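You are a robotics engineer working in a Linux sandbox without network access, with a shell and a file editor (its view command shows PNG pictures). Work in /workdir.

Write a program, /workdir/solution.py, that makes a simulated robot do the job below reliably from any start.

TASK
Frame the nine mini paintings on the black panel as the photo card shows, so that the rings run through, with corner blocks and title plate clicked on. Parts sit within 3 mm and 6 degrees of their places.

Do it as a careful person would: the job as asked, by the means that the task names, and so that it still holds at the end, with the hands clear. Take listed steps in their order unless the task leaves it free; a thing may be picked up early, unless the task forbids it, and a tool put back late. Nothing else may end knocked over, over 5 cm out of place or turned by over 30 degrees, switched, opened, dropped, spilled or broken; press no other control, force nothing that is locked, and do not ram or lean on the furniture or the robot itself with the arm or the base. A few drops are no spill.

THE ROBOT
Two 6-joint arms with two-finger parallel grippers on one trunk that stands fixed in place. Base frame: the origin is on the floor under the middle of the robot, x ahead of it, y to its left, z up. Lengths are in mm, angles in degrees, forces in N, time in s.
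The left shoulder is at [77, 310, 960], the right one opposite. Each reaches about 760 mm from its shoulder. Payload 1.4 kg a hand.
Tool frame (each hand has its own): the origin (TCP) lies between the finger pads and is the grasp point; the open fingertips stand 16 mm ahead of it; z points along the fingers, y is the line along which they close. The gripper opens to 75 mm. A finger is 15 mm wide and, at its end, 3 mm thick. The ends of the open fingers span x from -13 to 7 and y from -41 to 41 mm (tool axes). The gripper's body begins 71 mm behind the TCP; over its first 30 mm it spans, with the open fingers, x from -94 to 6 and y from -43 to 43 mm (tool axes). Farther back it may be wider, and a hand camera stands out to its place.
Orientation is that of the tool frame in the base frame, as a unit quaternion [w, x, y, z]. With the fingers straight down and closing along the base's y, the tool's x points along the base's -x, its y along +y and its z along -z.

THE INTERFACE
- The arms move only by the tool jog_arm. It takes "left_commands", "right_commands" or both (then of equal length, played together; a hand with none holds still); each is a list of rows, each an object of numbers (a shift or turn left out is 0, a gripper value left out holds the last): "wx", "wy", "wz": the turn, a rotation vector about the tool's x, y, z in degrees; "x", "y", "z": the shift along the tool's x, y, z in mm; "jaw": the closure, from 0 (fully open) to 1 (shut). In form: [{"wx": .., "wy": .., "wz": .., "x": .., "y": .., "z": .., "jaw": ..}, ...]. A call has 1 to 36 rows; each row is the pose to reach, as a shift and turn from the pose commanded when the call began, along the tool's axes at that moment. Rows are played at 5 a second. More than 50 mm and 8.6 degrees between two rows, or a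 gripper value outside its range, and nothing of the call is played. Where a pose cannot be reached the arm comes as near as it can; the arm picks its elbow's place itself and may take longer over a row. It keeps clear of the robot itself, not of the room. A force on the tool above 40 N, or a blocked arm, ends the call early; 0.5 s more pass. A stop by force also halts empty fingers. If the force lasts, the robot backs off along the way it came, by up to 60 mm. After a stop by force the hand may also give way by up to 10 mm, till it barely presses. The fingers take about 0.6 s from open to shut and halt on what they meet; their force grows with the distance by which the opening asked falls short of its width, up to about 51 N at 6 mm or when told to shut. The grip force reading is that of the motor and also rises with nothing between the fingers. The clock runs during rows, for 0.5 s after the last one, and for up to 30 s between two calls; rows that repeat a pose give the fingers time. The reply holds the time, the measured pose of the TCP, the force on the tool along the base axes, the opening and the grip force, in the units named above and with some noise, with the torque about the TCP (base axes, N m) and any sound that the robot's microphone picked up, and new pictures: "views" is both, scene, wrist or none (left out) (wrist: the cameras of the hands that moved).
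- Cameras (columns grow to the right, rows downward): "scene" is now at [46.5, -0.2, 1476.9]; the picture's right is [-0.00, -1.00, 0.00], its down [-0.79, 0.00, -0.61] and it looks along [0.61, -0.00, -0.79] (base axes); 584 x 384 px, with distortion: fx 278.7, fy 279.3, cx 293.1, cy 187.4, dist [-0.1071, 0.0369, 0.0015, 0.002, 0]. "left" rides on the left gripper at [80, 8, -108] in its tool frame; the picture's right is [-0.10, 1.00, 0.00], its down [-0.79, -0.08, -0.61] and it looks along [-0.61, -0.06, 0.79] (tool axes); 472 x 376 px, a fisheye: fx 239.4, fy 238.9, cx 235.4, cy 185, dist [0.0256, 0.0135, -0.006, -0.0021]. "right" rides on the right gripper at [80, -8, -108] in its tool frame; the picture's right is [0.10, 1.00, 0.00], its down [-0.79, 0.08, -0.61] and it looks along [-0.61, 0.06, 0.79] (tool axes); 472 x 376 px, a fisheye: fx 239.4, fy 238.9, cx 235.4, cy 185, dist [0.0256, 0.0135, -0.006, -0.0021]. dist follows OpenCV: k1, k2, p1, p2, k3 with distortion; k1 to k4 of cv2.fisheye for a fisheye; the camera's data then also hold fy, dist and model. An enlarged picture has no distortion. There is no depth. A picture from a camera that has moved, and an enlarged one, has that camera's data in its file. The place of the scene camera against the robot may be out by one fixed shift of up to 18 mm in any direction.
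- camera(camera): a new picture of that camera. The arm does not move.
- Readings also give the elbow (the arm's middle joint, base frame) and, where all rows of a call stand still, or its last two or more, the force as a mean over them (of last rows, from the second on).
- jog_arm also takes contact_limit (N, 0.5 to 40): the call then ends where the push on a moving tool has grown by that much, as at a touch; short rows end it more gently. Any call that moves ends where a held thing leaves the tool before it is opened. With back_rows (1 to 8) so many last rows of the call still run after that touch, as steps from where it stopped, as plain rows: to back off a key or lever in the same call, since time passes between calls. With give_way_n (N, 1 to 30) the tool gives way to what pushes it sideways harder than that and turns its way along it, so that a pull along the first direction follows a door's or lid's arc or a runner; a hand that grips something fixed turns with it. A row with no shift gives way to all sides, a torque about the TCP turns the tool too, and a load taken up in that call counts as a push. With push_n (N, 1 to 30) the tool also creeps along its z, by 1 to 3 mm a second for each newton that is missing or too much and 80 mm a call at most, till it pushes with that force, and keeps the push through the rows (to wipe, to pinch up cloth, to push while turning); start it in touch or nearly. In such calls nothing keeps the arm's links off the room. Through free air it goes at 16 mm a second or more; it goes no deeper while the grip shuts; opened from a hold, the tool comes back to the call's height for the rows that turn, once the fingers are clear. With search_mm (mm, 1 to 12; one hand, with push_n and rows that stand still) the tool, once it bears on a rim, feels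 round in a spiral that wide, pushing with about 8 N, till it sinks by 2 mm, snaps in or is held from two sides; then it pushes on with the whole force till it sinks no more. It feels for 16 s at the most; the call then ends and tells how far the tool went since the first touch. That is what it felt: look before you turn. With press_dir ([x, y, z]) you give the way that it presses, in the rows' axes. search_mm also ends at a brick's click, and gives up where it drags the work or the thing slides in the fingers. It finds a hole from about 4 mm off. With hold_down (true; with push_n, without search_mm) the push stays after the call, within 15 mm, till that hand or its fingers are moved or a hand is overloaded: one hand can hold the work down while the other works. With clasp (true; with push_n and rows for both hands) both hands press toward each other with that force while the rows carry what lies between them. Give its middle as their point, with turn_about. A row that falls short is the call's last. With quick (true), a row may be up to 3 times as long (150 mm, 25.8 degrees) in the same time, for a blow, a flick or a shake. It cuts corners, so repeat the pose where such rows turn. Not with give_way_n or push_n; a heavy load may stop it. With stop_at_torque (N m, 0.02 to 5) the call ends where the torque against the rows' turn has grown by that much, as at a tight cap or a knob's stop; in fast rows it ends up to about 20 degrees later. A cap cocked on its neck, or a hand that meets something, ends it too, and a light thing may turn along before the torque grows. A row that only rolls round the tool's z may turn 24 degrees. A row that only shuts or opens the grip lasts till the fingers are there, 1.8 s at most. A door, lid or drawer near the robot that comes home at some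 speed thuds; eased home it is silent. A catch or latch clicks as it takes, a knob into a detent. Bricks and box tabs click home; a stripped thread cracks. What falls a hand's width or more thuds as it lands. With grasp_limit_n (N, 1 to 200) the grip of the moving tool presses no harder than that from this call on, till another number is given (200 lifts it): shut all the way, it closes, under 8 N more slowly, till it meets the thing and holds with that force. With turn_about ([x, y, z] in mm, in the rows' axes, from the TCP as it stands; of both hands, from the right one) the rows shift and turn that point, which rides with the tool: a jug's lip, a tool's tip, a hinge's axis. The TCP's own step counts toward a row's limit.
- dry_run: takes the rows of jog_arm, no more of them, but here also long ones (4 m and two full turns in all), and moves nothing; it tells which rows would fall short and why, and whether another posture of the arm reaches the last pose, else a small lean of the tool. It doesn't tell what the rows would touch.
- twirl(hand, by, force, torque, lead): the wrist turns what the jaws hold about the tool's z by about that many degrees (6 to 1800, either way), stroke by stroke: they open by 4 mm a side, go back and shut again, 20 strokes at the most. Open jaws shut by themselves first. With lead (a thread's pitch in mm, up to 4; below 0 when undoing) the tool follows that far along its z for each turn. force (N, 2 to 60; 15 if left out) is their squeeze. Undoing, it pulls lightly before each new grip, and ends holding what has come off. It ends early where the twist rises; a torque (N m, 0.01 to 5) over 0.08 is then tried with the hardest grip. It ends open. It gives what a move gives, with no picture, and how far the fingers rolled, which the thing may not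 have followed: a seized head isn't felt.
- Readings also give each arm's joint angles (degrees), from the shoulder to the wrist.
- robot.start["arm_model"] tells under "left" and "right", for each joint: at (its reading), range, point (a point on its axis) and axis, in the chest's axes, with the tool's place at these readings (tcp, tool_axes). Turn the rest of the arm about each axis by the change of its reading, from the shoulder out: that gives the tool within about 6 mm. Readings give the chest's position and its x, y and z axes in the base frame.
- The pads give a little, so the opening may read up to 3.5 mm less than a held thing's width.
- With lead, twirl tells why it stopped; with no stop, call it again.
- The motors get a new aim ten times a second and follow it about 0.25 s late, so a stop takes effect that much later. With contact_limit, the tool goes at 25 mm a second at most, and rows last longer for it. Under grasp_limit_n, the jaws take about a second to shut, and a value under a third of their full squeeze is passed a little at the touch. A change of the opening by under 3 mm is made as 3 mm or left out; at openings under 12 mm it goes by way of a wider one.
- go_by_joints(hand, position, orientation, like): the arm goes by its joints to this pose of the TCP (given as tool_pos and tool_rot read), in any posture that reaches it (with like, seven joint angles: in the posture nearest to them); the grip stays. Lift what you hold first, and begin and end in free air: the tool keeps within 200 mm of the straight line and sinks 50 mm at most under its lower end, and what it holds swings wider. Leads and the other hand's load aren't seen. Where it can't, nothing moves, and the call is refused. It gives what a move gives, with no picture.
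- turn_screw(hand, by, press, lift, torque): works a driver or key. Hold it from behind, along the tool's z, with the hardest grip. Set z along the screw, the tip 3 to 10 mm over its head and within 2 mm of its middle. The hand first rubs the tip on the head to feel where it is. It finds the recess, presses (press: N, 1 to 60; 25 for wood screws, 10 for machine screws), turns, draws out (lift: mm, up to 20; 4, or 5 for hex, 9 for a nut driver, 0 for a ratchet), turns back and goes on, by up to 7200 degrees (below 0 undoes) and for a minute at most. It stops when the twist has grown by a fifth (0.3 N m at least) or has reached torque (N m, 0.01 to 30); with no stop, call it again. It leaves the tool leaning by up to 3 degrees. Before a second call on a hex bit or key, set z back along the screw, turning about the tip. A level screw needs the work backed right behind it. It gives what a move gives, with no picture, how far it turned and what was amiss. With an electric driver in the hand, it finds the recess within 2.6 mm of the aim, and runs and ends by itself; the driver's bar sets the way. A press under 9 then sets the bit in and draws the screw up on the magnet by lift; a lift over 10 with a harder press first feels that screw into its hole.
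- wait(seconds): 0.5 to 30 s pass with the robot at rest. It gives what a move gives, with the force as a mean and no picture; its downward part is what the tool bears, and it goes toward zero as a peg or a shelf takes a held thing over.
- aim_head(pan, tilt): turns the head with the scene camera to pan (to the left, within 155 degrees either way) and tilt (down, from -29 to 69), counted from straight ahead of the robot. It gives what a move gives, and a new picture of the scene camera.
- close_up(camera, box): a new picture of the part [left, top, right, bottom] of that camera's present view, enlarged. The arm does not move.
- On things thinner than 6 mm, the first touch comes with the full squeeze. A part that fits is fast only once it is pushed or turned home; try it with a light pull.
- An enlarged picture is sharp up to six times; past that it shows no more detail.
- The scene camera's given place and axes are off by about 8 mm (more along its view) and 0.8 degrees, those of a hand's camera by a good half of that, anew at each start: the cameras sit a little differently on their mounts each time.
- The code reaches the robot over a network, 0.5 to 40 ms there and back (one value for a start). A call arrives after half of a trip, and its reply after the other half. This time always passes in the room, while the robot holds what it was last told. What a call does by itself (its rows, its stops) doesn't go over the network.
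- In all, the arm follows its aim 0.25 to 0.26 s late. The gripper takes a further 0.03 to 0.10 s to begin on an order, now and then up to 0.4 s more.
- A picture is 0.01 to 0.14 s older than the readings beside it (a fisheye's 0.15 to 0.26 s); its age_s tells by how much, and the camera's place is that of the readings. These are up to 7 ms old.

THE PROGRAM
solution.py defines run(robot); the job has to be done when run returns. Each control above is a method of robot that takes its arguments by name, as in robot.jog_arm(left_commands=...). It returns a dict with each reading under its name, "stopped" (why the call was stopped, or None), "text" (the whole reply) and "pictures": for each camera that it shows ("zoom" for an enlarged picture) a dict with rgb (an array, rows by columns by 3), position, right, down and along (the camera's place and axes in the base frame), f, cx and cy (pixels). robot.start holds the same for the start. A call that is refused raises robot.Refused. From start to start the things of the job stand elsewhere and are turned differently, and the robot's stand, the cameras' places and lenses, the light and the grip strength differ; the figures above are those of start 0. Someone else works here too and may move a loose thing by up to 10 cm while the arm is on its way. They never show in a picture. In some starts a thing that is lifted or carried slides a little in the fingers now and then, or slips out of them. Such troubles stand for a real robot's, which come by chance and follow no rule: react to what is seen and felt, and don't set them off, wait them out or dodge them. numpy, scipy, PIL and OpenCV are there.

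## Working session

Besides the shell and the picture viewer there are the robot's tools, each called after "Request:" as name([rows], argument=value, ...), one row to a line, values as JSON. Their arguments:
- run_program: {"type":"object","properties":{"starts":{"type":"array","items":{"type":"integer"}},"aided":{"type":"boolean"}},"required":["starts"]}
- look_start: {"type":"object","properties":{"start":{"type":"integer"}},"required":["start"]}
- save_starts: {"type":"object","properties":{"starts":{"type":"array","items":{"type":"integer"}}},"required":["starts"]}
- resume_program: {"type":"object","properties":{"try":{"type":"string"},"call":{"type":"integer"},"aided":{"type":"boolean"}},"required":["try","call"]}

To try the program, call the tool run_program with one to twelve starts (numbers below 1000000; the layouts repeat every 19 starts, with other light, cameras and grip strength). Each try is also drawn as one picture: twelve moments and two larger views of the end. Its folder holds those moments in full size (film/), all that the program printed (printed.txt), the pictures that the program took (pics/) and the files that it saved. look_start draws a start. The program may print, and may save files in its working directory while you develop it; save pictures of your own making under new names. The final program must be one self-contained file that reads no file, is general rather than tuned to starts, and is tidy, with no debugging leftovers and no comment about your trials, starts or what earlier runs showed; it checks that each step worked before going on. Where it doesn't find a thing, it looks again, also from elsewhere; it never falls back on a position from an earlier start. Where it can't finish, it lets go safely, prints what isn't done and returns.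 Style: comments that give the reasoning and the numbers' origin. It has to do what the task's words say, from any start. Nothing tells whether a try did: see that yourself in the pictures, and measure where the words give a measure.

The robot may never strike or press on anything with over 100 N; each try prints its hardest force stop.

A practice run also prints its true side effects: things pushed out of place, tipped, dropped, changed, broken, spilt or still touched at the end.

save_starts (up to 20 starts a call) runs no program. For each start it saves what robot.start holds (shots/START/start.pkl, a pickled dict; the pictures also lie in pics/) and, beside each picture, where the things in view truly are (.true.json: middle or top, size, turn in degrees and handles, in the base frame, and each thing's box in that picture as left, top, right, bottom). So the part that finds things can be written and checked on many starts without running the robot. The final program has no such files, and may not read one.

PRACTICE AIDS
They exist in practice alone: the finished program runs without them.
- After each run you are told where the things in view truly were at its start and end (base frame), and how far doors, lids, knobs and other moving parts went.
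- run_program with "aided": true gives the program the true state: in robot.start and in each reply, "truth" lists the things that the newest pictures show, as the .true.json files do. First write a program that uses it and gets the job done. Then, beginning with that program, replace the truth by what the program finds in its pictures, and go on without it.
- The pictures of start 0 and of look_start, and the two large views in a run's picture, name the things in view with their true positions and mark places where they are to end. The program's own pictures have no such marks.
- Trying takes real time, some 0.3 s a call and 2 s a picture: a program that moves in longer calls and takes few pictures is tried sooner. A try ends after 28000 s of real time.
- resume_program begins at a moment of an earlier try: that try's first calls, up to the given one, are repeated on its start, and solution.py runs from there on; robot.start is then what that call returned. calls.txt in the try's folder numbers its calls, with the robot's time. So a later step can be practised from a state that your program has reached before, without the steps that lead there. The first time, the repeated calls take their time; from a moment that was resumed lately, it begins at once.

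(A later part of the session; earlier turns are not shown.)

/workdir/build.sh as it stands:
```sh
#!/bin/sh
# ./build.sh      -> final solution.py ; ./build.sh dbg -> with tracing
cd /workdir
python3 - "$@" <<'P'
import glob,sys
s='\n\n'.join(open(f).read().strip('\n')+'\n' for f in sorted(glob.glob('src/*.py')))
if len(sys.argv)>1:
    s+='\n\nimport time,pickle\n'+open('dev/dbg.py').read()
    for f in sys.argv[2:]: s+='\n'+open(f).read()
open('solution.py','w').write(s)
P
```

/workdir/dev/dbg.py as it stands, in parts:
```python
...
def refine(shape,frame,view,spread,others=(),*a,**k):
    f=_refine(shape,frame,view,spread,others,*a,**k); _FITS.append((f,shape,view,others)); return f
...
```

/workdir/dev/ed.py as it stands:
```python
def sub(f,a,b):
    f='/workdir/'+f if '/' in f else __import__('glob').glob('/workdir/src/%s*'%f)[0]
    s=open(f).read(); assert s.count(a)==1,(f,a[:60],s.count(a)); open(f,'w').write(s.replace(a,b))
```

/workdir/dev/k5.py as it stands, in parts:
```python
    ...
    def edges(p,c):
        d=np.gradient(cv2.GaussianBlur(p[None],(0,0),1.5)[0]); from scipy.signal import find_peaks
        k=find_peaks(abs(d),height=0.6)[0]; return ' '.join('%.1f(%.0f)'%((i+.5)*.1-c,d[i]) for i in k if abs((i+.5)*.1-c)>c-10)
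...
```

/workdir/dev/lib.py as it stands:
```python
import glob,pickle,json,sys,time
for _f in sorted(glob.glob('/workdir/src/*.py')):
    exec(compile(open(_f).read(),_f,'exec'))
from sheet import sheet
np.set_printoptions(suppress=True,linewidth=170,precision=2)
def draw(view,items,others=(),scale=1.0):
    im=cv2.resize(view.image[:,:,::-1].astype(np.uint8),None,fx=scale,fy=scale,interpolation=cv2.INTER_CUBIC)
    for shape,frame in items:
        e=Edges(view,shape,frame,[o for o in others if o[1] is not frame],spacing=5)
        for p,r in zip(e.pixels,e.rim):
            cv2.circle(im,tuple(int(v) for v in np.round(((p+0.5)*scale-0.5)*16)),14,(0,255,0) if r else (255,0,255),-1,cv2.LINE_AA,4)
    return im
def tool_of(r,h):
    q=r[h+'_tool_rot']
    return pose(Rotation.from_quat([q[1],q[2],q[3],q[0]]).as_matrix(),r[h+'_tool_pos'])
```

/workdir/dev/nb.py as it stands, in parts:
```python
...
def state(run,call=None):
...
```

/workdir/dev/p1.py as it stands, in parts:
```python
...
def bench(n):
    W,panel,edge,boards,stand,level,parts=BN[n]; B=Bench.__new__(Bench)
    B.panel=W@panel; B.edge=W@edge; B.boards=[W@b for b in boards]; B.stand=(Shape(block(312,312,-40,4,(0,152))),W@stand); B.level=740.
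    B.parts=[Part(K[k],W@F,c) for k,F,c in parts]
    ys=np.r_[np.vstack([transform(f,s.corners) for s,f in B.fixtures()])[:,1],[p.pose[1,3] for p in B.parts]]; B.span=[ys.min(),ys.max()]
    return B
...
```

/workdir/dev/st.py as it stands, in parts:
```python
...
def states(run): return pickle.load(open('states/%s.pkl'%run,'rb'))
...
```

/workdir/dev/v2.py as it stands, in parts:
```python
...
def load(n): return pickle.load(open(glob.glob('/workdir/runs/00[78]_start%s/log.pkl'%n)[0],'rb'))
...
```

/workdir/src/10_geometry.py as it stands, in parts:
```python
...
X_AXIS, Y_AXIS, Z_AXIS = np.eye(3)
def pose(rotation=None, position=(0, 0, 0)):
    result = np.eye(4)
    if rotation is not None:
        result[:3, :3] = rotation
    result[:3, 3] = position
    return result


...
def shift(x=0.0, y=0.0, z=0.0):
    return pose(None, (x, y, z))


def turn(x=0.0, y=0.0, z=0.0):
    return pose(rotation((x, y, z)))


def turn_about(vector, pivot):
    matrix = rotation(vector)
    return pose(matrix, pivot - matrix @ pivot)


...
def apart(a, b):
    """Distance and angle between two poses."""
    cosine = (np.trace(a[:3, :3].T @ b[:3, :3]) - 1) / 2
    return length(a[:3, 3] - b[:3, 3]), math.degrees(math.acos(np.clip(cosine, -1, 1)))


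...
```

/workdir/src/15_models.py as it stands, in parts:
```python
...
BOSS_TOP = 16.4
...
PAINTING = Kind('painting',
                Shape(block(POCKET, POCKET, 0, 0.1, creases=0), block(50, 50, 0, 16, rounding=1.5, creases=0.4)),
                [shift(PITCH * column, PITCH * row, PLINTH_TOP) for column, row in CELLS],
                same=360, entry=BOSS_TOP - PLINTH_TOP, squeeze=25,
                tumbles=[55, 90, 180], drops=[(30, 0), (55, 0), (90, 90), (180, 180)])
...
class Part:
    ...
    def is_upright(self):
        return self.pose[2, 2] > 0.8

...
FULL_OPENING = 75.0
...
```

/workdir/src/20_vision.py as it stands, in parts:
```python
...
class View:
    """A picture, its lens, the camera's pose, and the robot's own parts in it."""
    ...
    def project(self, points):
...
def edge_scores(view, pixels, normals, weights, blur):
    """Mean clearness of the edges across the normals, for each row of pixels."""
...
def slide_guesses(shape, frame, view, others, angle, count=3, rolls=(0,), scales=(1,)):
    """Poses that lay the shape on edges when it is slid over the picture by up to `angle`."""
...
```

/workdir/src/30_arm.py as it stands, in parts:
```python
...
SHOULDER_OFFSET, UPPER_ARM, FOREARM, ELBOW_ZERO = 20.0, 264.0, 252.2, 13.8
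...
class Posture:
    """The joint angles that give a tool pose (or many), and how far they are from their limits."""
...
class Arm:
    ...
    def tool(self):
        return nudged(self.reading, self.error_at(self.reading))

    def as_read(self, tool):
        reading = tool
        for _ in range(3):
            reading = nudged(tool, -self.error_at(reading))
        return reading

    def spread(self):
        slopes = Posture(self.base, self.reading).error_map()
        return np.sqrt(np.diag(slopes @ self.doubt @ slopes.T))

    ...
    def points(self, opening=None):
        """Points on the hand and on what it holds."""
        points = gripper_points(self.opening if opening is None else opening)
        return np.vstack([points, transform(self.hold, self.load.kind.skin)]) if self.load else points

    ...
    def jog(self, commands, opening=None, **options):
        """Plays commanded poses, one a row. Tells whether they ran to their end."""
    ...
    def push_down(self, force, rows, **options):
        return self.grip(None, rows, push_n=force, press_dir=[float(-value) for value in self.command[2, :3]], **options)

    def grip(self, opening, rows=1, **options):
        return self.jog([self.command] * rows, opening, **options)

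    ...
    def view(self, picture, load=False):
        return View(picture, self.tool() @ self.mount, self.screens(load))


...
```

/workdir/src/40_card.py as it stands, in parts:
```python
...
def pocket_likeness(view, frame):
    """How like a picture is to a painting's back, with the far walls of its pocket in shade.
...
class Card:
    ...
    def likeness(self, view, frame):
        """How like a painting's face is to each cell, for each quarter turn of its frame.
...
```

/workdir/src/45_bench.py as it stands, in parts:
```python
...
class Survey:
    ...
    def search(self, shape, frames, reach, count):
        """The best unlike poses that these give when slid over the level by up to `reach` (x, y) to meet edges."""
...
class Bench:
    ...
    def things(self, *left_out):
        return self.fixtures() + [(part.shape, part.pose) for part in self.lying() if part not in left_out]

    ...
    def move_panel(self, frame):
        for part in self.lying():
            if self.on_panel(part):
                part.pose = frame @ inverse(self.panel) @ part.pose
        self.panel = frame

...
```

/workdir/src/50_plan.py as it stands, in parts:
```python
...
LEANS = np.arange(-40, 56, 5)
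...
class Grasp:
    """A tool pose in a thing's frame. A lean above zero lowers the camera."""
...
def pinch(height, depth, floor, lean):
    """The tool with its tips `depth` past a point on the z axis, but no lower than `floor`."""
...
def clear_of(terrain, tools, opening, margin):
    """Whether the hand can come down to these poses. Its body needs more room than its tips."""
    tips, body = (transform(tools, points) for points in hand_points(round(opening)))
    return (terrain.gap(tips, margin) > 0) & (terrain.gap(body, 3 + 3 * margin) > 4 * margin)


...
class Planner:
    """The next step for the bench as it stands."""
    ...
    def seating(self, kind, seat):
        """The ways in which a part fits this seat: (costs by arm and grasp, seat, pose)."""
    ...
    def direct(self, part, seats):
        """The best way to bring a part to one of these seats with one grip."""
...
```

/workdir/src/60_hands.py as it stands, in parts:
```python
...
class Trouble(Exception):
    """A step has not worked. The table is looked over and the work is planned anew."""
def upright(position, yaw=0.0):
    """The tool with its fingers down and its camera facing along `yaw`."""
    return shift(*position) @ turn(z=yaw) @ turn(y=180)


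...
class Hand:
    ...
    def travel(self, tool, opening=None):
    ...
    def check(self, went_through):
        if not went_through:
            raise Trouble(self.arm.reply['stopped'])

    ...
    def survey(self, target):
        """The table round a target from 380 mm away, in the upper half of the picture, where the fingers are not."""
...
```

View /workdir/view/a.jpg

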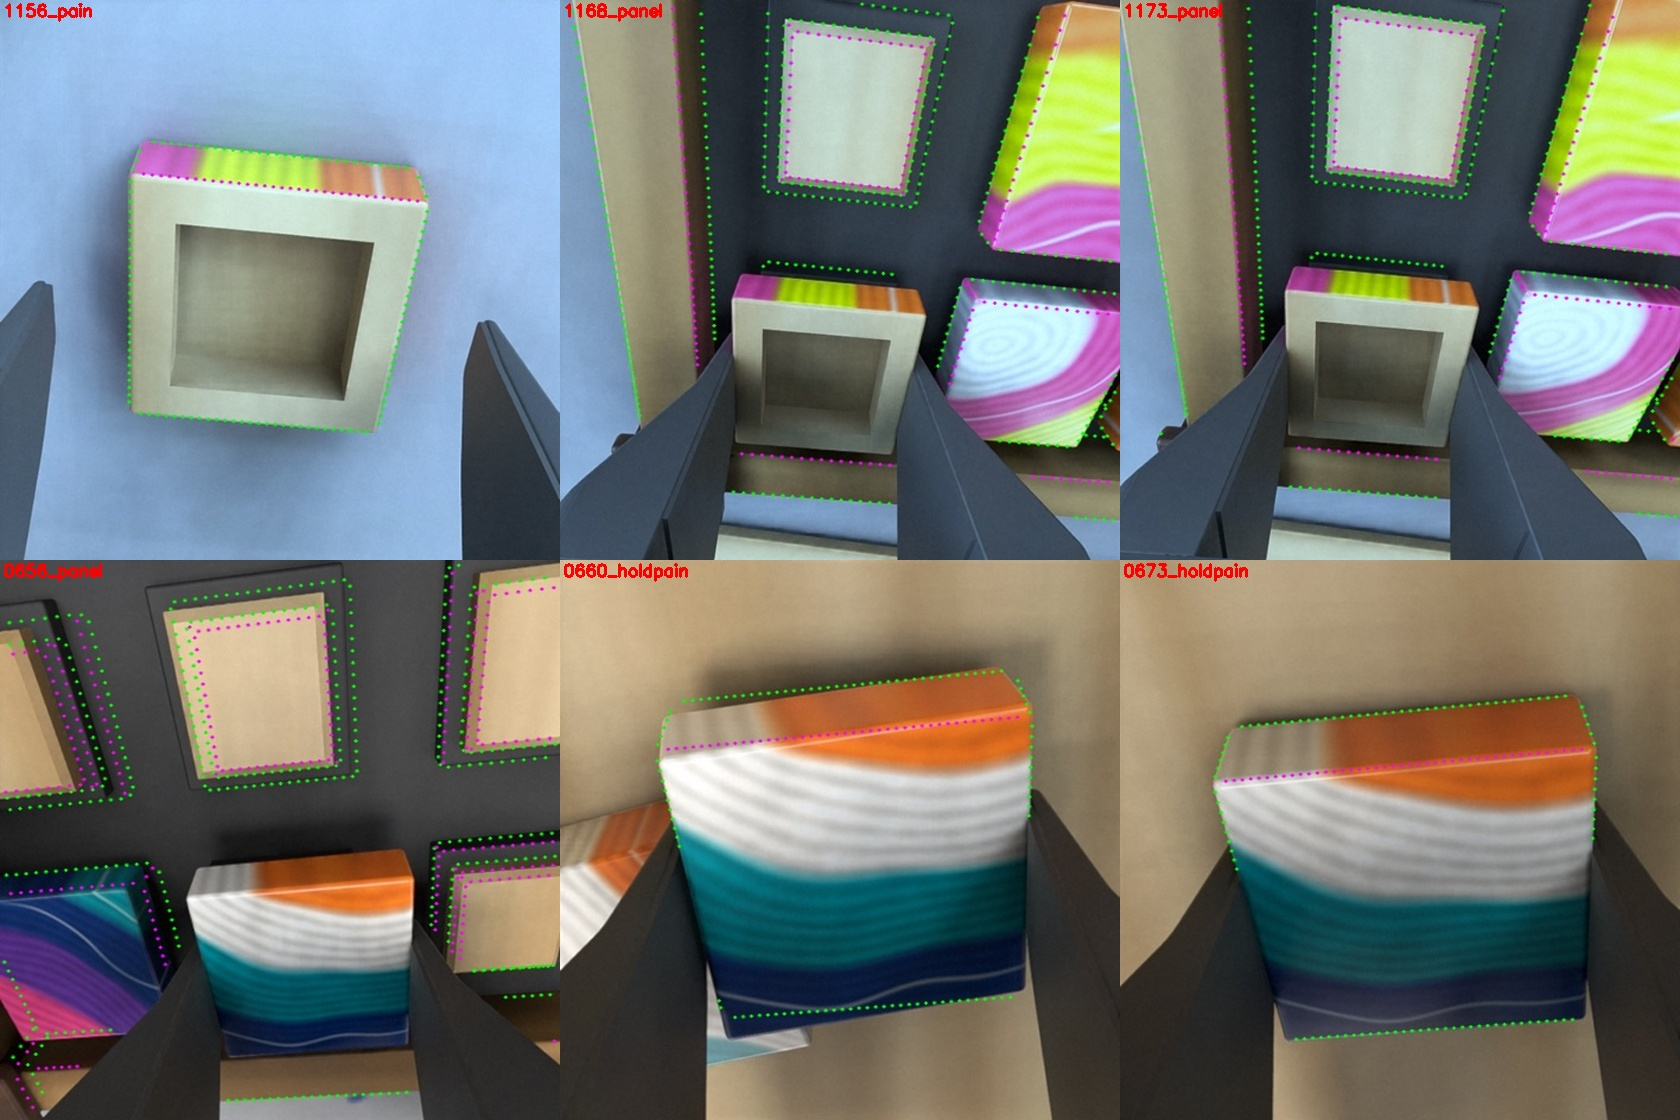

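```bash
cd /workdir && sed -n '/^ *424 .*STEP/,/^ *454 /p' runs/040_start100/trace.txt | cut -c1-170 | head -24; sed -n '/^ *520 .*STEP/,/^ *524 /p' runs/040_start100/trace.txt | cut -c1-170|head -5; python3 - <<'E'
import pickle,numpy as np
np.set_printoptions(suppress=True,precision=1,linewidth=200)
L=pickle.load(open('runs/040_start100/log.pkl','rb'))['log']
for i in [412,413,414,415,416,417,424,425,426,432,433,435,438,441,444,447,448,520,521,562,563]:
    r=L[i]['reply']
    if 'left_tool_pos' in r: print(i+1,L[i]['name'],r['left_tool_pos'],r['left_joint angles'],r['left_elbow'],str(r['stopped'])[:40])
S=pickle.load(open('runs/040_start100/states.pkl','rb'))
for s in S:
    if 360<s['call']<700: print(s['call'],s['arms'][0]['errors'])
E
sed -n 1,94p src/30_arm.py
```

```text
 424   683 STEP painting 7 [279.2 328.2 761.6] left cost 1.5 lean -5 seat 6 [-64.  -64.    7.5] real 1238
 425   702    ! ['stops so far: 1', "stopped in row 13 (left hand): the arm was blocked (arm near the robot's body); the commanded pose is now the measured one"]
 425   702 TROUBLE stopped in row 13 (left hand): the arm was blocked (arm near the robot's body); the commanded pose is now the measured one
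 426   705    ! ['stops so far: 1']
 432   705 survey 18 new [] panel [415.7  15.7 767.4] -89.1 edge [249.6  14.6 755.7]
 432   705   home ra2:0.87/0.2/0.0 ra1:0.85/0.4/0.1
 432   705 STEP painting 7 [279.2 328.3 761.6] left cost 1.5 lean -5 seat 6 [-64.  -64.    7.5] real 1262
 433   710    ! ["left hand out of reach, approached as far as the arm can: row 12 (row 12: the arm would meet the robot's body; short by 9.0 mm and 6.0 degrees)", 'stops
 434   711    ! ['stops so far: 1']
 435   711   loc pain s0.72 n43/16 arm [-2.6 -1.9 -0.2 -0.4  0.4 -0.3] thing [ 0.8  0.1  1.   0.6 -3.9  0.8]
 436   712    ! ["left hand out of reach, approached as far as the arm can: row 1 (row 1: the arm would meet the robot's body; short by 6.0 mm and 3.0 degrees)", 'stops s
 437   713    ! ['stops so far: 1']
 438   713   loc pain s0.75 n43/4 arm [-0.5 -0.4  0.1 -0.1  0.1  0.1] thing [ 0.3  0.4 -0.   0.6 -0.5 -0.7]
 439   714    ! ["left hand out of reach, approached as far as the arm can: row 1 (row 1: the arm would meet the robot's body; short by 5.0 mm and 2.0 degrees)", 'stops s
 440   715    ! ['stops so far: 1']
 441   715   loc pain s0.77 n42/4 arm [-0.1 -0.2 -0.1  0.   0.   0.1] thing [-0.1 -0.1 -0.2 -0.4  0.8 -0.7]
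 442   716    ! ["left hand out of reach, approached as far as the arm can: row 1 (row 1: the arm would meet the robot's body; short by 6.0 mm and 3.0 degrees)", 'stops s
 443   717    ! ['stops so far: 1']
 444   717   loc pain s0.77 n42/4 arm [ 0.1 -0.2 -0.2  0.  -0.   0. ] thing [-0.2 -0.  -0.3 -0.7  1.1 -0.2]
 445   718    ! ["left hand out of reach, approached as far as the arm can: row 1 (row 1: the arm would meet the robot's body; short by 5.0 mm and 3.0 degrees)", 'stops s
 446   719    ! ['stops so far: 1']
 447   719   loc pain s0.74 n42/4 arm [ 0.1  0.2  0.2  0.  -0.  -0.1] thing [ 0.2  0.1  0.4 -0.  -1.4  0.8]
 447   719 TROUBLE the hand does not get to its place
 448   722    ! ['stops so far: 1']
 520   776 STEP painting 6 [569.6 299.  764.7] left cost 1.3 lean 5 seat 5 [64.   0.   7.5] real 1390
 521   783    ! ['stops so far: 1']
 522   784    ! ['stops so far: 1']
 523   784   loc pain s0.43 n141/4 NONE
 523   784 TROUBLE the painting 6 is not where it was
413 jog_arm [409.0, 151.2, 826.4] [18.7, 39.3, 0.0, 87.5, 53.8, 87.4, 29.0] [236.9, 240.0, 1164.1] None
414 jog_arm [408.8, 151.4, 826.6] [18.6, 39.4, 0.0, 87.3, 54.1, 87.4, 29.2] [238.0, 240.0, 1163.9] None
415 jog_arm [408.6, 151.5, 865.0] [18.7, 36.6, 0.0, 82.9, 61.4, 87.4, 29.2] [228.0, 242.9, 1172.0] None
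416 jog_arm [408.6, 151.7, 866.5] [18.7, 36.5, 0.0, 82.7, 61.7, 87.4, 29.2] [228.0, 242.9, 1172.0] None
417 jog_arm [408.6, 151.7, 866.5] [18.7, 36.5, 0.0, 82.7, 61.7, 87.4, 29.2] [228.0, 242.9, 1172.0] None
418 jog_arm [127.9, 564.3, 946.6] [-76.0, 10.3, 0.0, 101.0, 68.8, 88.1, -4.5] [76.0, 365.0, 1219.7] None
425 jog_arm [152.0, 451.8, 881.5] [-45.8, -18.8, 0.0, 142.9, 48.8, 92.1, -50.4] [15.1, 252.9, 1210.0] stopped in row 13 (left hand): the arm w
426 jog_arm [126.8, 563.5, 945.1] [-76.1, 9.9, 0.0, 101.7, 68.3, 88.1, -5.0] [76.1, 364.0, 1220.1] None
433 jog_arm [153.7, 450.9, 880.8] [-45.2, -18.6, 0.0, 143.0, 48.7, 92.0, -50.9] [14.8, 253.9, 1210.0] None
434 wait [154.0, 450.8, 880.8] [-45.1, -18.6, 0.0, 143.0, 48.7, 92.0, -50.9] [14.8, 253.9, 1210.0] None
436 jog_arm [154.0, 450.8, 880.8] [-45.1, -18.6, 0.0, 143.0, 48.7, 92.0, -50.9] [14.8, 253.9, 1210.0] None
439 jog_arm [154.5, 450.3, 880.9] [-44.9, -18.6, 0.0, 143.0, 48.7, 92.0, -50.8] [14.0, 254.9, 1210.0] None
442 jog_arm [154.5, 450.2, 880.9] [-44.9, -18.6, 0.0, 143.0, 48.7, 92.0, -50.8] [14.0, 254.9, 1210.0] None
445 jog_arm [154.5, 450.2, 880.9] [-44.9, -18.6, 0.0, 143.0, 48.7, 92.0, -50.8] [14.0, 254.9, 1210.0] None
448 jog_arm [128.8, 568.6, 945.6] [-76.0, 10.5, 0.0, 100.8, 68.0, 88.2, -4.8] [76.0, 366.0, 1220.0] None
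521 jog_arm [557.1, 314.4, 824.3] [-5.6, 56.3, 0.0, 56.5, 66.1, 93.4, 93.5] [299.2, 323.0, 1106.1] None
522 wait [557.0, 314.3, 824.4] [-5.5, 56.3, 0.0, 56.5, 66.1, 93.4, 93.5] [298.0, 323.1, 1106.9] None
563 jog_arm [556.9, 313.3, 816.4] [-2.3, 57.7, 0.0, 55.2, 55.6, 89.6, 7.5] [302.9, 309.9, 1101.1] None
564 wait [556.9, 313.4, 816.7] [-2.3, 57.7, 0.0, 55.3, 55.6, 89.6, 7.4] [302.9, 309.9, 1101.1] None
368 [-0.9 -0.6  0.1  0.6 -2.2 -4.4  1.1 -0.   0.1  0.1  1.8 -0.4 11.4  1.2  1.2  0.6  0.1  0.1  0.1]
401 [-1.  -0.7  0.3  0.4 -2.1 -4.6  1.3  0.1  0.  -0.  -0.  -0.3 10.7  0.6  0.3 -0.5 -0.2 -0.   0.1]
424 [-1.  -0.8  0.3  0.6 -2.  -4.5  1.4  0.1 -0.1  0.   1.2 -0.3 10.3  0.  -0.   0.  -0.  -0.  -0. ]
432 [-1.  -0.8  0.3  0.6 -2.  -4.5  1.4  0.1 -0.1  0.   1.2 -0.3 10.3  0.  -0.   0.  -0.  -0.  -0. ]
454 [-1.  -0.8  0.4  1.1 -2.  -4.3  1.4  0.1 -0.1  0.  -0.  -1.1 10.6 -0.  -0.   0.  -0.   0.  -0. ]
476 [-1.  -0.8  0.5  0.9 -1.9 -4.6  1.4  0.1 -0.1  0.   2.4 -3.   8.9  0.  -0.  -0.   0.  -0.   0. ]
498 [-1.  -0.7  0.5  1.2 -2.1 -4.6  1.4  0.1 -0.1  0.   1.5 -2.3 10.  -0.   0.   0.  -0.   0.  -0. ]
520 [-1.3 -0.3  1.1  0.6 -1.8 -4.8  1.3  0.  -0.1 -0.  17.5 -9.5 -3.2  0.  -0.  -0.   0.   0.   0. ]
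530 [-1.3 -0.3  1.1  0.6 -1.8 -4.8  1.3  0.  -0.1 -0.  17.5 -9.5 -3.2  0.  -0.  -0.   0.   0.   0. ]
540 [-1.3 -0.3  1.1  0.6 -1.8 -4.8  1.3  0.  -0.1 -0.  17.5 -9.5 -3.2  0.  -0.  -0.   0.   0.   0. ]
562 [-1.3 -0.5  0.6  0.7 -2.1 -4.1  1.3  0.1 -0.1 -0.  16.6 -5.   4.9 -0.   0.   0.  -0.  -0.  -0. ]
585 [-0.9 -1.9  0.7  2.  -2.1 -4.   1.2  0.  -0.   0.1 10.2 -1.7  5.2 -0.   0.   0.  -0.   0.   0. ]
627 [  0.4  -1.4   0.5   0.3  -2.4  -3.    1.1  -0.    0.4  -1.    3.6 -12.4  11.   -1.5   0.5  -0.4  -0.5  -0.5   0.4]
665 [  0.8  -1.6   0.2   0.4  -2.5  -2.7   0.8  -1.    1.7  -1.2   2.  -14.1  10.7  -2.    1.4   0.4   0.2   0.4  -0.2]
680 [  0.8  -1.6  -0.3   1.2  -2.3  -2.6   0.9  -1.2   1.2  -1.    3.  -13.7   8.2   0.    0.   -0.   -0.    0.   -0. ]
695 [  0.8  -1.6  -0.3   1.2  -2.3  -2.6   0.9  -1.2   1.2  -1.    3.  -13.7   8.2   0.    0.   -0.   -0.    0.   -0. ]
# ----------------------------------------------------------------------------
# One arm: its kinematics, where it truly is, and its moves.
# ----------------------------------------------------------------------------

# Link lengths, from robot.start['arm_model'].
SHOULDER_OFFSET, UPPER_ARM, FOREARM, ELBOW_ZERO = 20.0, 264.0, 252.2, 13.8
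WRIST_LINK, WRIST_TO_TCP = 74.0, np.array([44.6, 0.0, 166.0])


class Posture:
    """The joint angles that give a tool pose (or many), and how far they are from their limits."""

    def __init__(self, base, tool):
        self.base, self.tool = base, tool
        self.wrist = tool[..., :3, 3] - tool[..., :3, :3] @ WRIST_TO_TCP
        x, y, z = np.moveaxis(self.wrist - base, -1, 0)
        azimuth = np.arctan2(y, x)
        cos, sin = np.cos(azimuth)[..., None], np.sin(azimuth)[..., None]
        # The tool's three axes: their parts outward in the arm's plane, beside it and upward.
        out = cos * tool[..., 0, :3] + sin * tool[..., 1, :3]
        side, up = cos * tool[..., 1, :3] - sin * tool[..., 0, :3], tool[..., 2, :3]
        pitch = np.arctan2(out[..., 2], up[..., 2]) % (2 * np.pi)
        hinge = np.cos(pitch)[..., None] * out - np.sin(pitch)[..., None] * up
        self.radius = np.hypot(x, y) - SHOULDER_OFFSET - WRIST_LINK * np.sin(pitch)
        self.height = z - WRIST_LINK * np.cos(pitch)
        self.stretch = stretch = np.hypot(self.radius, self.height)
        bend = np.arccos(np.clip((stretch ** 2 - UPPER_ARM ** 2 - FOREARM ** 2) / (2 * UPPER_ARM * FOREARM), -1, 1))
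        self.lift = (np.arctan2(self.radius, self.height)
                     - np.arctan2(FOREARM * np.sin(bend), UPPER_ARM + FOREARM * np.cos(bend)))
        self.azimuth, self.pitch, self.yaw, self.roll = np.degrees(
            [azimuth, pitch, np.arcsin(np.clip(side[..., 2], -1, 1)), np.arctan2(-hinge[..., 1], hinge[..., 0])])
        flex = self.pitch - np.degrees(self.lift + bend) - ELBOW_ZERO
        # By dry runs, the trunk is met when the camera or the carriage come back to x = 175,
        # or when the arm swings across it by 70 degrees.
        rear = np.minimum(tool[..., 0, :] @ (90, 0, -122, 1), tool[..., 0, :] @ (-90, 0, -85, 1) - 10)
        # One number for the room left: degrees at a joint, or 2 mm of reach.
        self.room = np.min([(UPPER_ARM + FOREARM - stretch) / 2, (self.radius - 110) / 2, (rear - 170) / 2,
                            88 - abs(flex), 88 - abs(self.yaw), 118 - abs(self.roll),
                            86 - abs(self.azimuth - math.copysign(14, base[1]))], axis=0)

    def knuckle(self):
        """Where the forearm ends."""
        return self.base + rotation((0, 0, self.azimuth)) @ (SHOULDER_OFFSET + self.radius, 0, self.height)

    def error_map(self):
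        """How the tool's true pose (shift, turn) depends on the arm's error terms.

        The terms are: six joint zeros; sag of the shoulder, elbow and two wrist
        joints in proportion to their levers; the base's place; a local rest.
        """
        out, side, _ = rotation((0, 0, self.azimuth)).T
        pitch = math.radians(self.pitch)
        shoulder = self.base + SHOULDER_OFFSET * out
        elbow = shoulder + UPPER_ARM * (math.sin(self.lift) * out + math.cos(self.lift) * Z_AXIS)
        axes = np.array([Z_AXIS, side, side, side, math.cos(pitch) * out - math.sin(pitch) * Z_AXIS, self.tool[:3, 2]])
        pivots = np.array([self.base, shoulder, elbow, self.knuckle(), self.wrist, self.wrist])
        joints = np.vstack([np.radians(np.cross(axes, self.tool[:3, 3] - pivots)).T, axes.T])
        levers = [self.radius / 400 - 1, (pivots[3] - elbow) @ out / 250 - 1,
                  math.sin(pitch), math.sin(math.radians(self.yaw))]
        return np.hstack([joints, joints[:, 1:5] * levers, np.eye(6)[:, :3], np.eye(6)])


def tool_between(base, first, last, share):
    """A tool pose on the way between two postures, with each wrist joint turning evenly."""
    def mix(a, b):
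        return a + share * (b - a)
    knuckle = mix(first.knuckle(), last.knuckle())
    link = rotation((0, 0, heading(knuckle - base)))
    # The straight way is bent outward where it would pass close by the shoulder.
    knuckle += link[:, 0] * max(0, min(first.radius, last.radius, 260) + SHOULDER_OFFSET - (knuckle - base) @ link[:, 0])
    link = link @ rotation((0, mix(first.pitch, last.pitch), 0))
    axes = link @ rotation((-mix(first.yaw, last.yaw), 0, 0)) @ rotation((0, 0, mix(first.roll, last.roll)))
    position = knuckle + WRIST_LINK * link[:, 2] + axes @ WRIST_TO_TCP
    position[2] = max(position[2], mix(first.tool[2, 3], last.tool[2, 3]))
    return pose(axes, position)


def nudged(frame, twist):
    return pose(rotation(twist[3:]) @ frame[:3, :3], frame[:3, 3] + twist[:3])


def twist_between(start, end):
    return np.r_[end[:3, 3] - start[:3, 3], rotation_vector(end[:3, :3] @ start[:3, :3].T)]


class Arm:
    """Poses given to an arm are true ones; it allows for its own errors."""

    # Spread of the error terms: the readings are said to be some mm and 2 to 6 degrees off.
    LOCAL_SPREAD = np.array([1.5, 1.5, 1.5, 0.4, 0.4, 0.4])
    ERROR_SPREAD = np.r_[1, 1, 1, 2.5, 2.5, 2.5, 0.6, 0.6, 1, 1, 12, 12, 8, LOCAL_SPREAD]

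    def __init__(self, robot, name):
        self.robot, self.name = robot, name
```

```bash
cd /workdir/dev && cat > pk.py <<'E'
from nb import *
import os
R=[]
for run in ['040_start103','040_start100','034_start91','034_start92','034_start87','039_start1016','039_start1029','034_start94']:
    b,_=state(run) if os.path.exists('../runs/%s/states.pkl'%run) else (None,None)
    if b is None: continue
    for c in pickle.load(open('../runs/%s/log.pkl'%run,'rb'))['cases']:
        if c['tag'] in('pain','insppain') and c['pose'][2,2]>.8 and c['support']>.6:
            v=View(dict(c['pic'],rgb=cv2.imdecode(c['pic']['rgb'],1)),c['camera'])
            R.append((b.card.likeness(v,c['pose']).max(),pocket_likeness(v,c['pose']@PAINTING.flip),run,c['call']))
print(len(R)); print(*['%.2f %.2f %s %d'%r for r in sorted(R,key=lambda r:-r[1])[:10]],sep='\n'); print(); print(*['%.2f %.2f %s %d'%r for r in sorted(R)[:10]],sep='\n')
b,A=state('040_start100',424); p=[p for p in b.parts if p.cell==6][0]; st=Planner(b,A).direct(p,[6]); t=st.arm.as_read(p.pose@st.grasp.frame)
for h in(0,40,60): q=Posture(st.arm.base,shift(z=h)@t); print(q.radius,q.height,q.stretch,q.azimuth,q.roll,q.room)
E
timeout 300 python3 pk.py
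```

```text
149
0.97 0.37 040_start103 253
0.95 0.37 040_start100 773
0.97 0.33 040_start100 1022
0.98 0.32 040_start100 698
0.97 0.31 040_start100 755
0.95 0.31 040_start103 302
0.97 0.31 040_start100 1001
0.96 0.31 040_start100 701
0.94 0.29 040_start103 256
0.96 0.29 040_start103 963

0.27 0.06 040_start100 992
0.29 -0.45 039_start1029 88
0.35 0.15 040_start100 507
0.35 0.15 040_start100 510
0.36 -0.58 039_start1029 85
0.40 -0.69 039_start1016 60
0.41 0.19 040_start100 447
0.42 0.09 040_start100 513
0.44 -0.00 040_start100 549
0.45 0.24 040_start100 482
137.65861936640906 35.29714300325463 142.11187068664637 -9.151869817064284 87.08605249604156 13.829309683204528
137.65861936640906 75.29714300325463 156.90619882693758 -9.151869817064284 87.08605249604156 13.829309683204528
137.65861936640906 95.29714300325463 167.42592675702485 -9.151869817064284 87.08605249604156 13.829309683204528
```

```bash
cd /workdir/dev && python3 - <<'E'
from ed import sub
# arm
sub('30',"""        # One number for the room left""","""        # The elbow meets it where it leans back and 60 mm inward.
        inward = UPPER_ARM * np.maximum(-np.sin(self.lift), 0) * np.sin(azimuth) * np.sign(base[1])
        # One number for the room left""")
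sub('30',"""                            88 - abs(flex), 88""","""                            (60 - inward) / 2, 88 - abs(flex), 88""")
sub('30',"""    # The straight way is bent outward where it would pass close by the shoulder.
    knuckle += link[:, 0] * max(0, min(first.radius, last.radius, 260) + SHOULDER_OFFSET - (knuckle - base) @ link[:, 0])
""","""    # The straight way is bent outward where it would pass close by the shoulder. Within 210 mm
    # of it the elbow leans back, so a swing is made farther out than that.
    least = min(first.radius, last.radius, 260)
    least += np.clip(210 - least, 0, 4 * abs(first.azimuth - last.azimuth) * min(share, 1 - share))
    knuckle += link[:, 0] * max(0, least + SHOULDER_OFFSET - (knuckle - base) @ link[:, 0])
""")
sub('30',"""        self.failures = []      # tool""","""        self.trusted = self.errors.copy()   # the errors as they were last seen against the panel
        self.failures = []      # tool""")
sub('30',"""        \"\"\"Other ways are preferred from now on, and the next look searches 4 mm and 0.8 degrees wider.\"\"\"
        self.failures.append(self.tool())
""","""        \"\"\"Other ways are preferred from now on, and the next look searches 4 mm and 0.8 degrees wider.

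        What was learnt from loose parts is dropped, as they may not lie as they seemed to.
        \"\"\"
        self.failures.append(self.tool())
        self.errors = self.trusted.copy()
""")
sub('60',"""        bench.move_panel(found)
""","""        bench.move_panel(found)
        self.arm.trusted[:-6] = self.arm.errors[:-6]
""")
sub('60',"""        self.check(arm.jog(rows, opening))
""","""        if not arm.jog(rows, opening) or apart(arm.tool(), tool)[0] > 45:  # sag and friction account for 15
            arm.failures.append(tool)
            raise Trouble(arm.reply['stopped'] or 'the arm does not get there')
""")
# which way up
sub('45',"""            if part.kind is not PAINTING or not part.is_upright():
                self.identify""","""            self.identify""")
sub('45',"""        if part.kind is PAINTING and part.is_upright():
            likeness = self.card.likeness(view, before)
            if likeness.max() > max(0.7, likeness[part.cell, 0] + 0.06):
""","""        likeness = self.card.likeness(view, before) if part.kind is PAINTING else np.zeros(1)
        if likeness.max() > 0.7:
            if part.is_upright() and likeness.max() > likeness[part.cell, 0] + 0.06:
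""")
sub('45',"pocket_likeness(view, frame) - 0.25","pocket_likeness(view, frame) - 0.35")
sub('40',"It is over 0.4 for a back, and under 0.2 for a face.","It is over 0.4 for a back and under that for a face.")
# time
sub('70',"""    MOST_SLIDES = 6
""","""    MOST_SECONDS = 3000     # three times as long as the job takes
    MOST_SLIDES = 6
""")
sub('70',"""        for _ in range(self.MOST_STEPS):
            try:""","""        for _ in range(self.MOST_STEPS):
            if self.active.arm.reply['clock'] > self.MOST_SECONDS:
                break
            try:""")
E
cat > ../src/00_doc.py <<'E'
"""Frames nine mini paintings on the black panel, as the photo card shows.

The head's camera finds the panel, the card and the 18 loose parts by fitting
their edges, and the card tells each painting's place and turn. The panel is drawn
within reach by one of its pads. A planner then picks hand and grip for each part,
with a stop on the table where one grip cannot both take and seat it. The hand's
camera guides each pick and each seating and checks the result; corner blocks and
title plate are pressed till they click. At last the panel is pushed back and its
last pad is filled. Whenever a step fails, the table is looked over and the work
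is planned anew.
"""
E
cd .. && ./build.sh && awk 'length>120{print FILENAME": "FNR": "$0}' src/*.py
```

```text
src/20_vision.py: 213:     return edge_scores(view, view.project(edges.points[some] + moves[:, None]), edges.normals[some], edges.weights[some], blur)
src/30_arm.py: 252:         return self.grip(None, rows, push_n=force, press_dir=[float(-value) for value in self.command[2, :3]], **options)
src/45_bench.py: 131:         frames = [shift(*place - BOSS_TOP * Z_AXIS) @ turn(z=yaw + extra) for place in places for extra in range(0, 360, 90)]
src/45_bench.py: 208:     SURE, LIKELY, POSSIBLE = 0.7, 0.62, 0.45    # scores of fits: most parts are over the first, chance edges under the second
src/45_bench.py: 449:         """Notes a faint fit, and tells whether it was also seen from elsewhere. Chance edges line up from one place only."""
src/45_bench.py: 461:                 for frame in survey.search(assembly, [self.panel @ turn(z=yaw) for yaw in (-4, -2, 0, 2, 4)], (16, 16), 2)]
src/50_plan.py: 52:         grasps[PAINTING] += [Grasp(edge @ turn(z=90) @ pinch(height, 5, -20, lean), 50, lean, 0, False) for height in (0, 17)]
src/50_plan.py: 129:         for (held, rest), yaw in itertools.product(kind.drops[:1] if part.is_upright() else kind.drops, range(0, 360, 30)):
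src/60_hands.py: 43:             fits.append(refine(shape, shift(*move) @ frame, view, [2.5, 0.4, 2.5, 0.3, 2.5, 0.3], others, (5, 3, 3), pivot, hold))
src/60_hands.py: 126:                     starts = slide_guesses(shape, frame, view, others, angle, rolls=np.array([-1.3, 0, 1.3]) * spread[5],
src/60_hands.py: 192:             self.travel(upright((370, arm.base[1] + 30 * self.side, self.bench.level + 160), yaw * self.side), FULL_OPENING)
src/60_hands.py: 251:         tools = np.array([shift(z=45) @ turn_about((0, 0, yaw), tool[:3, 3]) @ tool for yaw in (-90, -70, -50, 50, 70, 90)])
src/60_hands.py: 258:         spare = next((spare for spare in (24, 18, 13, 9) if clear_of(ground, part.pose @ grasp.frame, grasp.width + spare, 3)), 7)
src/60_hands.py: 413:         fits = [refine(kind.shape, shift(z=height) @ seat, view, [1.5, 1.5, 5, 2, 2, 2], bench.things(part), (5, 3, 3), prior=seat)
src/70_job.py: 12:     SEARCHED = [(depth, side * width) for side in (1, -1) for depth, width in ((130, 450), (400, 450), (400, 150), (130, 150))]
src/70_job.py: 75:         costs, _, frame = min(Planner(self.bench, self.arms).seating(part.kind, part.seat), key=lambda way: way[0].min())
src/70_job.py: 88:         grasps = [Grasp(turn(z=yaw) @ pinch(-3, 4, -6.5, lean), 41.4, lean) for yaw in range(0, 360, 90) for lean in LEANS]
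```

```bash
cd /workdir && grep -h -o -E "out of reach.{0,140}" runs/03[2-9]*/trace.txt runs/040_start10[023]/trace.txt | sed -E 's/row [0-9]+/row N/g; s/out of reach, approached as far as the arm can: //' | cut -c1-110 | sed -E 's/short by ([0-9]+)\.[0-9] mm.*/\1/' | sort | uniq -c | sort -rn | head -20; grep -c "out of reach" runs/03[4-9]*/trace.txt | grep -v ":0"
cd dev && python3 - <<'E'
from ed import sub
sub('20',"""    return edge_scores(view, view.project(edges.points[some] + moves[:, None]), edges.normals[some], edges.weights[some], blur)""",
"""    pixels = view.project(edges.points[some] + moves[:, None])
    return edge_scores(view, pixels, edges.normals[some], edges.weights[some], blur)""")
sub('30',"""        return self.grip(None, rows, push_n=force, press_dir=[float(-value) for value in self.command[2, :3]], **options)""",
"""        return self.grip(None, rows, push_n=force, press_dir=[float(-value) for value in self.command[2, :3]])""")
sub('30',"def push_down(self, force, rows, **options):","def push_down(self, force, rows):")
sub('45',"""        frames = [shift(*place - BOSS_TOP * Z_AXIS) @ turn(z=yaw + extra) for place in places for extra in range(0, 360, 90)]""",
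"""        frames = [shift(*place - BOSS_TOP * Z_AXIS) @ turn(z=yaw + extra)
                  for place in places for extra in range(0, 360, 90)]""")
sub('45',"""    SURE, LIKELY, POSSIBLE = 0.7, 0.62, 0.45    # scores of fits: most parts are over the first, chance edges under the second
""","""    # Scores of fits: most parts are over the first, and chance edges under the second.
    SURE, LIKELY, POSSIBLE = 0.7, 0.62, 0.45
""")
sub('45',"""Notes a faint fit, and tells whether it was also seen from elsewhere. Chance edges line up from one place only.""",
"""Notes a faint fit, and tells whether it was also seen from elsewhere, as chance edges are not.""")
sub('45',"""        fits = [refine(assembly, frame, survey.view, [10, 10, 0.5, 0.1, 0.1, 3])
                for frame in survey.search(assembly, [self.panel @ turn(z=yaw) for yaw in (-4, -2, 0, 2, 4)], (16, 16), 2)]""",
"""        frames = survey.search(assembly, [self.panel @ turn(z=yaw) for yaw in (-4, -2, 0, 2, 4)], (16, 16), 2)
        fits = [refine(assembly, frame, survey.view, [10, 10, 0.5, 0.1, 0.1, 3]) for frame in frames]""")
sub('50',"""Grasp(edge @ turn(z=90) @ pinch(height, 5, -20, lean), 50, lean, 0, False) for height in (0, 17)]""",
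"""Grasp(edge @ turn(z=90) @ pinch(height, 5, -20, lean), 50, lean, 0, False)
                             for height in (0, 17)]""")
sub('50',"""        for (held, rest), yaw in itertools.product(kind.drops[:1] if part.is_upright() else kind.drops, range(0, 360, 30)):""",
"""        drops = kind.drops[:1] if part.is_upright() else kind.drops
        for (held, rest), yaw in itertools.product(drops, range(0, 360, 30)):""")
sub('60',"""            fits.append(refine(shape, shift(*move) @ frame, view, [2.5, 0.4, 2.5, 0.3, 2.5, 0.3], others, (5, 3, 3), pivot, hold))""",
"""            fits.append(refine(shape, shift(*move) @ frame, view, [2.5, 0.4, 2.5, 0.3, 2.5, 0.3], others,
                               (5, 3, 3), pivot, hold))""")
sub('60',"""                    starts = slide_guesses(shape, frame, view, others, angle, rolls=np.array([-1.3, 0, 1.3]) * spread[5],
""","""                    starts = slide_guesses(shape, frame, view, others, angle,
                                           rolls=np.array([-1.3, 0, 1.3]) * spread[5],
""")
sub('60',"""            self.travel(upright((370, arm.base[1] + 30 * self.side, self.bench.level + 160), yaw * self.side), FULL_OPENING)""",
"""            place = (370, arm.base[1] + 30 * self.side, self.bench.level + 160)
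            self.travel(upright(place, yaw * self.side), FULL_OPENING)""")
sub('60',"""        tools = np.array([shift(z=45) @ turn_about((0, 0, yaw), tool[:3, 3]) @ tool for yaw in (-90, -70, -50, 50, 70, 90)])""",
"""        tools = np.array([shift(z=45) @ turn_about((0, 0, yaw), tool[:3, 3]) @ tool
                          for yaw in (-90, -70, -50, 50, 70, 90)])""")
sub('60',"""        spare = next((spare for spare in (24, 18, 13, 9) if clear_of(ground, part.pose @ grasp.frame, grasp.width + spare, 3)), 7)""",
"""        spare = next((spare for spare in (24, 18, 13, 9)
                      if clear_of(ground, part.pose @ grasp.frame, grasp.width + spare, 3)), 7)""")
sub('60',"""[1.5, 1.5, 5, 2, 2, 2], bench.things(part), (5, 3, 3), prior=seat)
                for height in""","""[1.5, 1.5, 5, 2, 2, 2], bench.things(part),
                       (5, 3, 3), prior=seat) for height in""")
sub('70',"""    SEARCHED = [(depth, side * width) for side in (1, -1) for depth,""","""    SEARCHED = [(depth, side * width) for side in (1, -1)
                for depth,""")
sub('70',"""        costs, _, frame = min(Planner(self.bench, self.arms).seating(part.kind, part.seat), key=lambda way: way[0].min())""",
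"""        ways = Planner(self.bench, self.arms).seating(part.kind, part.seat)
        costs, _, frame = min(ways, key=lambda way: way[0].min())""")
sub('70',"""41.4, lean) for yaw in range(0, 360, 90) for lean in LEANS]""","""41.4, lean)
                  for yaw in range(0, 360, 90) for lean in LEANS]""")
E
cd .. ; grep -n "push_down" src/*.py; awk 'length>120{print FILENAME": "FNR": "$0}' src/*.py; cat dev/replay2.py
```

```text
     15 row N (row N: the arm would meet the robot's body; 6
      7 row N (row N: the arm would meet the robot's body; 5
      3 row N (row N: the arm can't take that pose from this posture; 6
      3 row N (row N: the arm can't take that pose from this posture; 4
      2 row N (row N: the arm would meet the robot's body; 9
      2 row N (row N: the arm can't take that pose from this posture; 9
      2 row N (row N: joint 6 at its end (1 is at the shoulder); 6
      1 row N (row N: the arm would meet the robot's body; 4
      1 row N (row N: the arm is stretched; 9
      1 row N (row N: the arm is stretched; 4
      1 row N (row N: the arm can't take that pose from this posture; 7
      1 row N (row N: the arm can't take that pose from this posture; 10
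runs/034_start77/trace.txt:3
runs/034_start86/trace.txt:1
runs/034_start93/trace.txt:2
src/30_arm.py:251:    def push_down(self, force, rows):
src/60_hands.py:453:        arm.push_down(30 if part.presses else 28, 10)  # push fits are said to take up to about 25 N
"""replay2.py RUN: plays a run's replies to the present solution.py until the calls differ; catches crashes early"""
import sys,os,pickle,json,glob,cv2,numpy as np,tempfile
run=sys.argv[1]; D='/workdir/runs/'+run
L=pickle.load(open(D+'/log.pkl','rb'))['log']
N=sorted((os.path.basename(f)[:-5] for f in glob.glob(D+'/pics/*.json') if 'true' not in f),key=lambda s:int(s.split('_')[0]))
def pic(n):
    p=json.load(open(D+'/pics/%s.json'%n)); p['rgb']=np.ascontiguousarray(cv2.imread(D+'/pics/%s.png'%n)[:,:,::-1]); return p
n=int(run.split('start')[1])
class Stop(BaseException): pass
class Fake:
    class Refused(Exception): pass
    def __init__(s):
        s.start=pickle.load(open('/workdir/shots/%d/start.pkl'%n,'rb')); s.i=0; s.p=3
    def __getattr__(s,name):
        def f(**k):
            if s.i>=len(L) or L[s.i]['name']!=name: print(run,'diverged',s.i,len(L)); raise Stop
            r=dict(L[s.i]['reply']); s.i+=1
            if name in('aim_head','camera','close_up'):
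                r['pictures']={'zoom' if name=='close_up' else 'scene':pic(N[s.p])}; s.p+=1
            return r
        return f
os.makedirs('/tmp/rp_'+run,exist_ok=True); os.chdir('/tmp/rp_'+run)
G={}; exec(open('/workdir/solution.py').read(),G); R=Fake()
try: G['run'](R)
except Stop: pass
```

```bash
cd /workdir && ./build.sh && wc -l solution.py && python3 -c "import ast;ast.parse(open('solution.py').read())" && timeout 500 python3 dev/replay2.py 025_start54 2>&1 | tail -15
```

```text
2756 solution.py
025_start54 diverged 129 257
```

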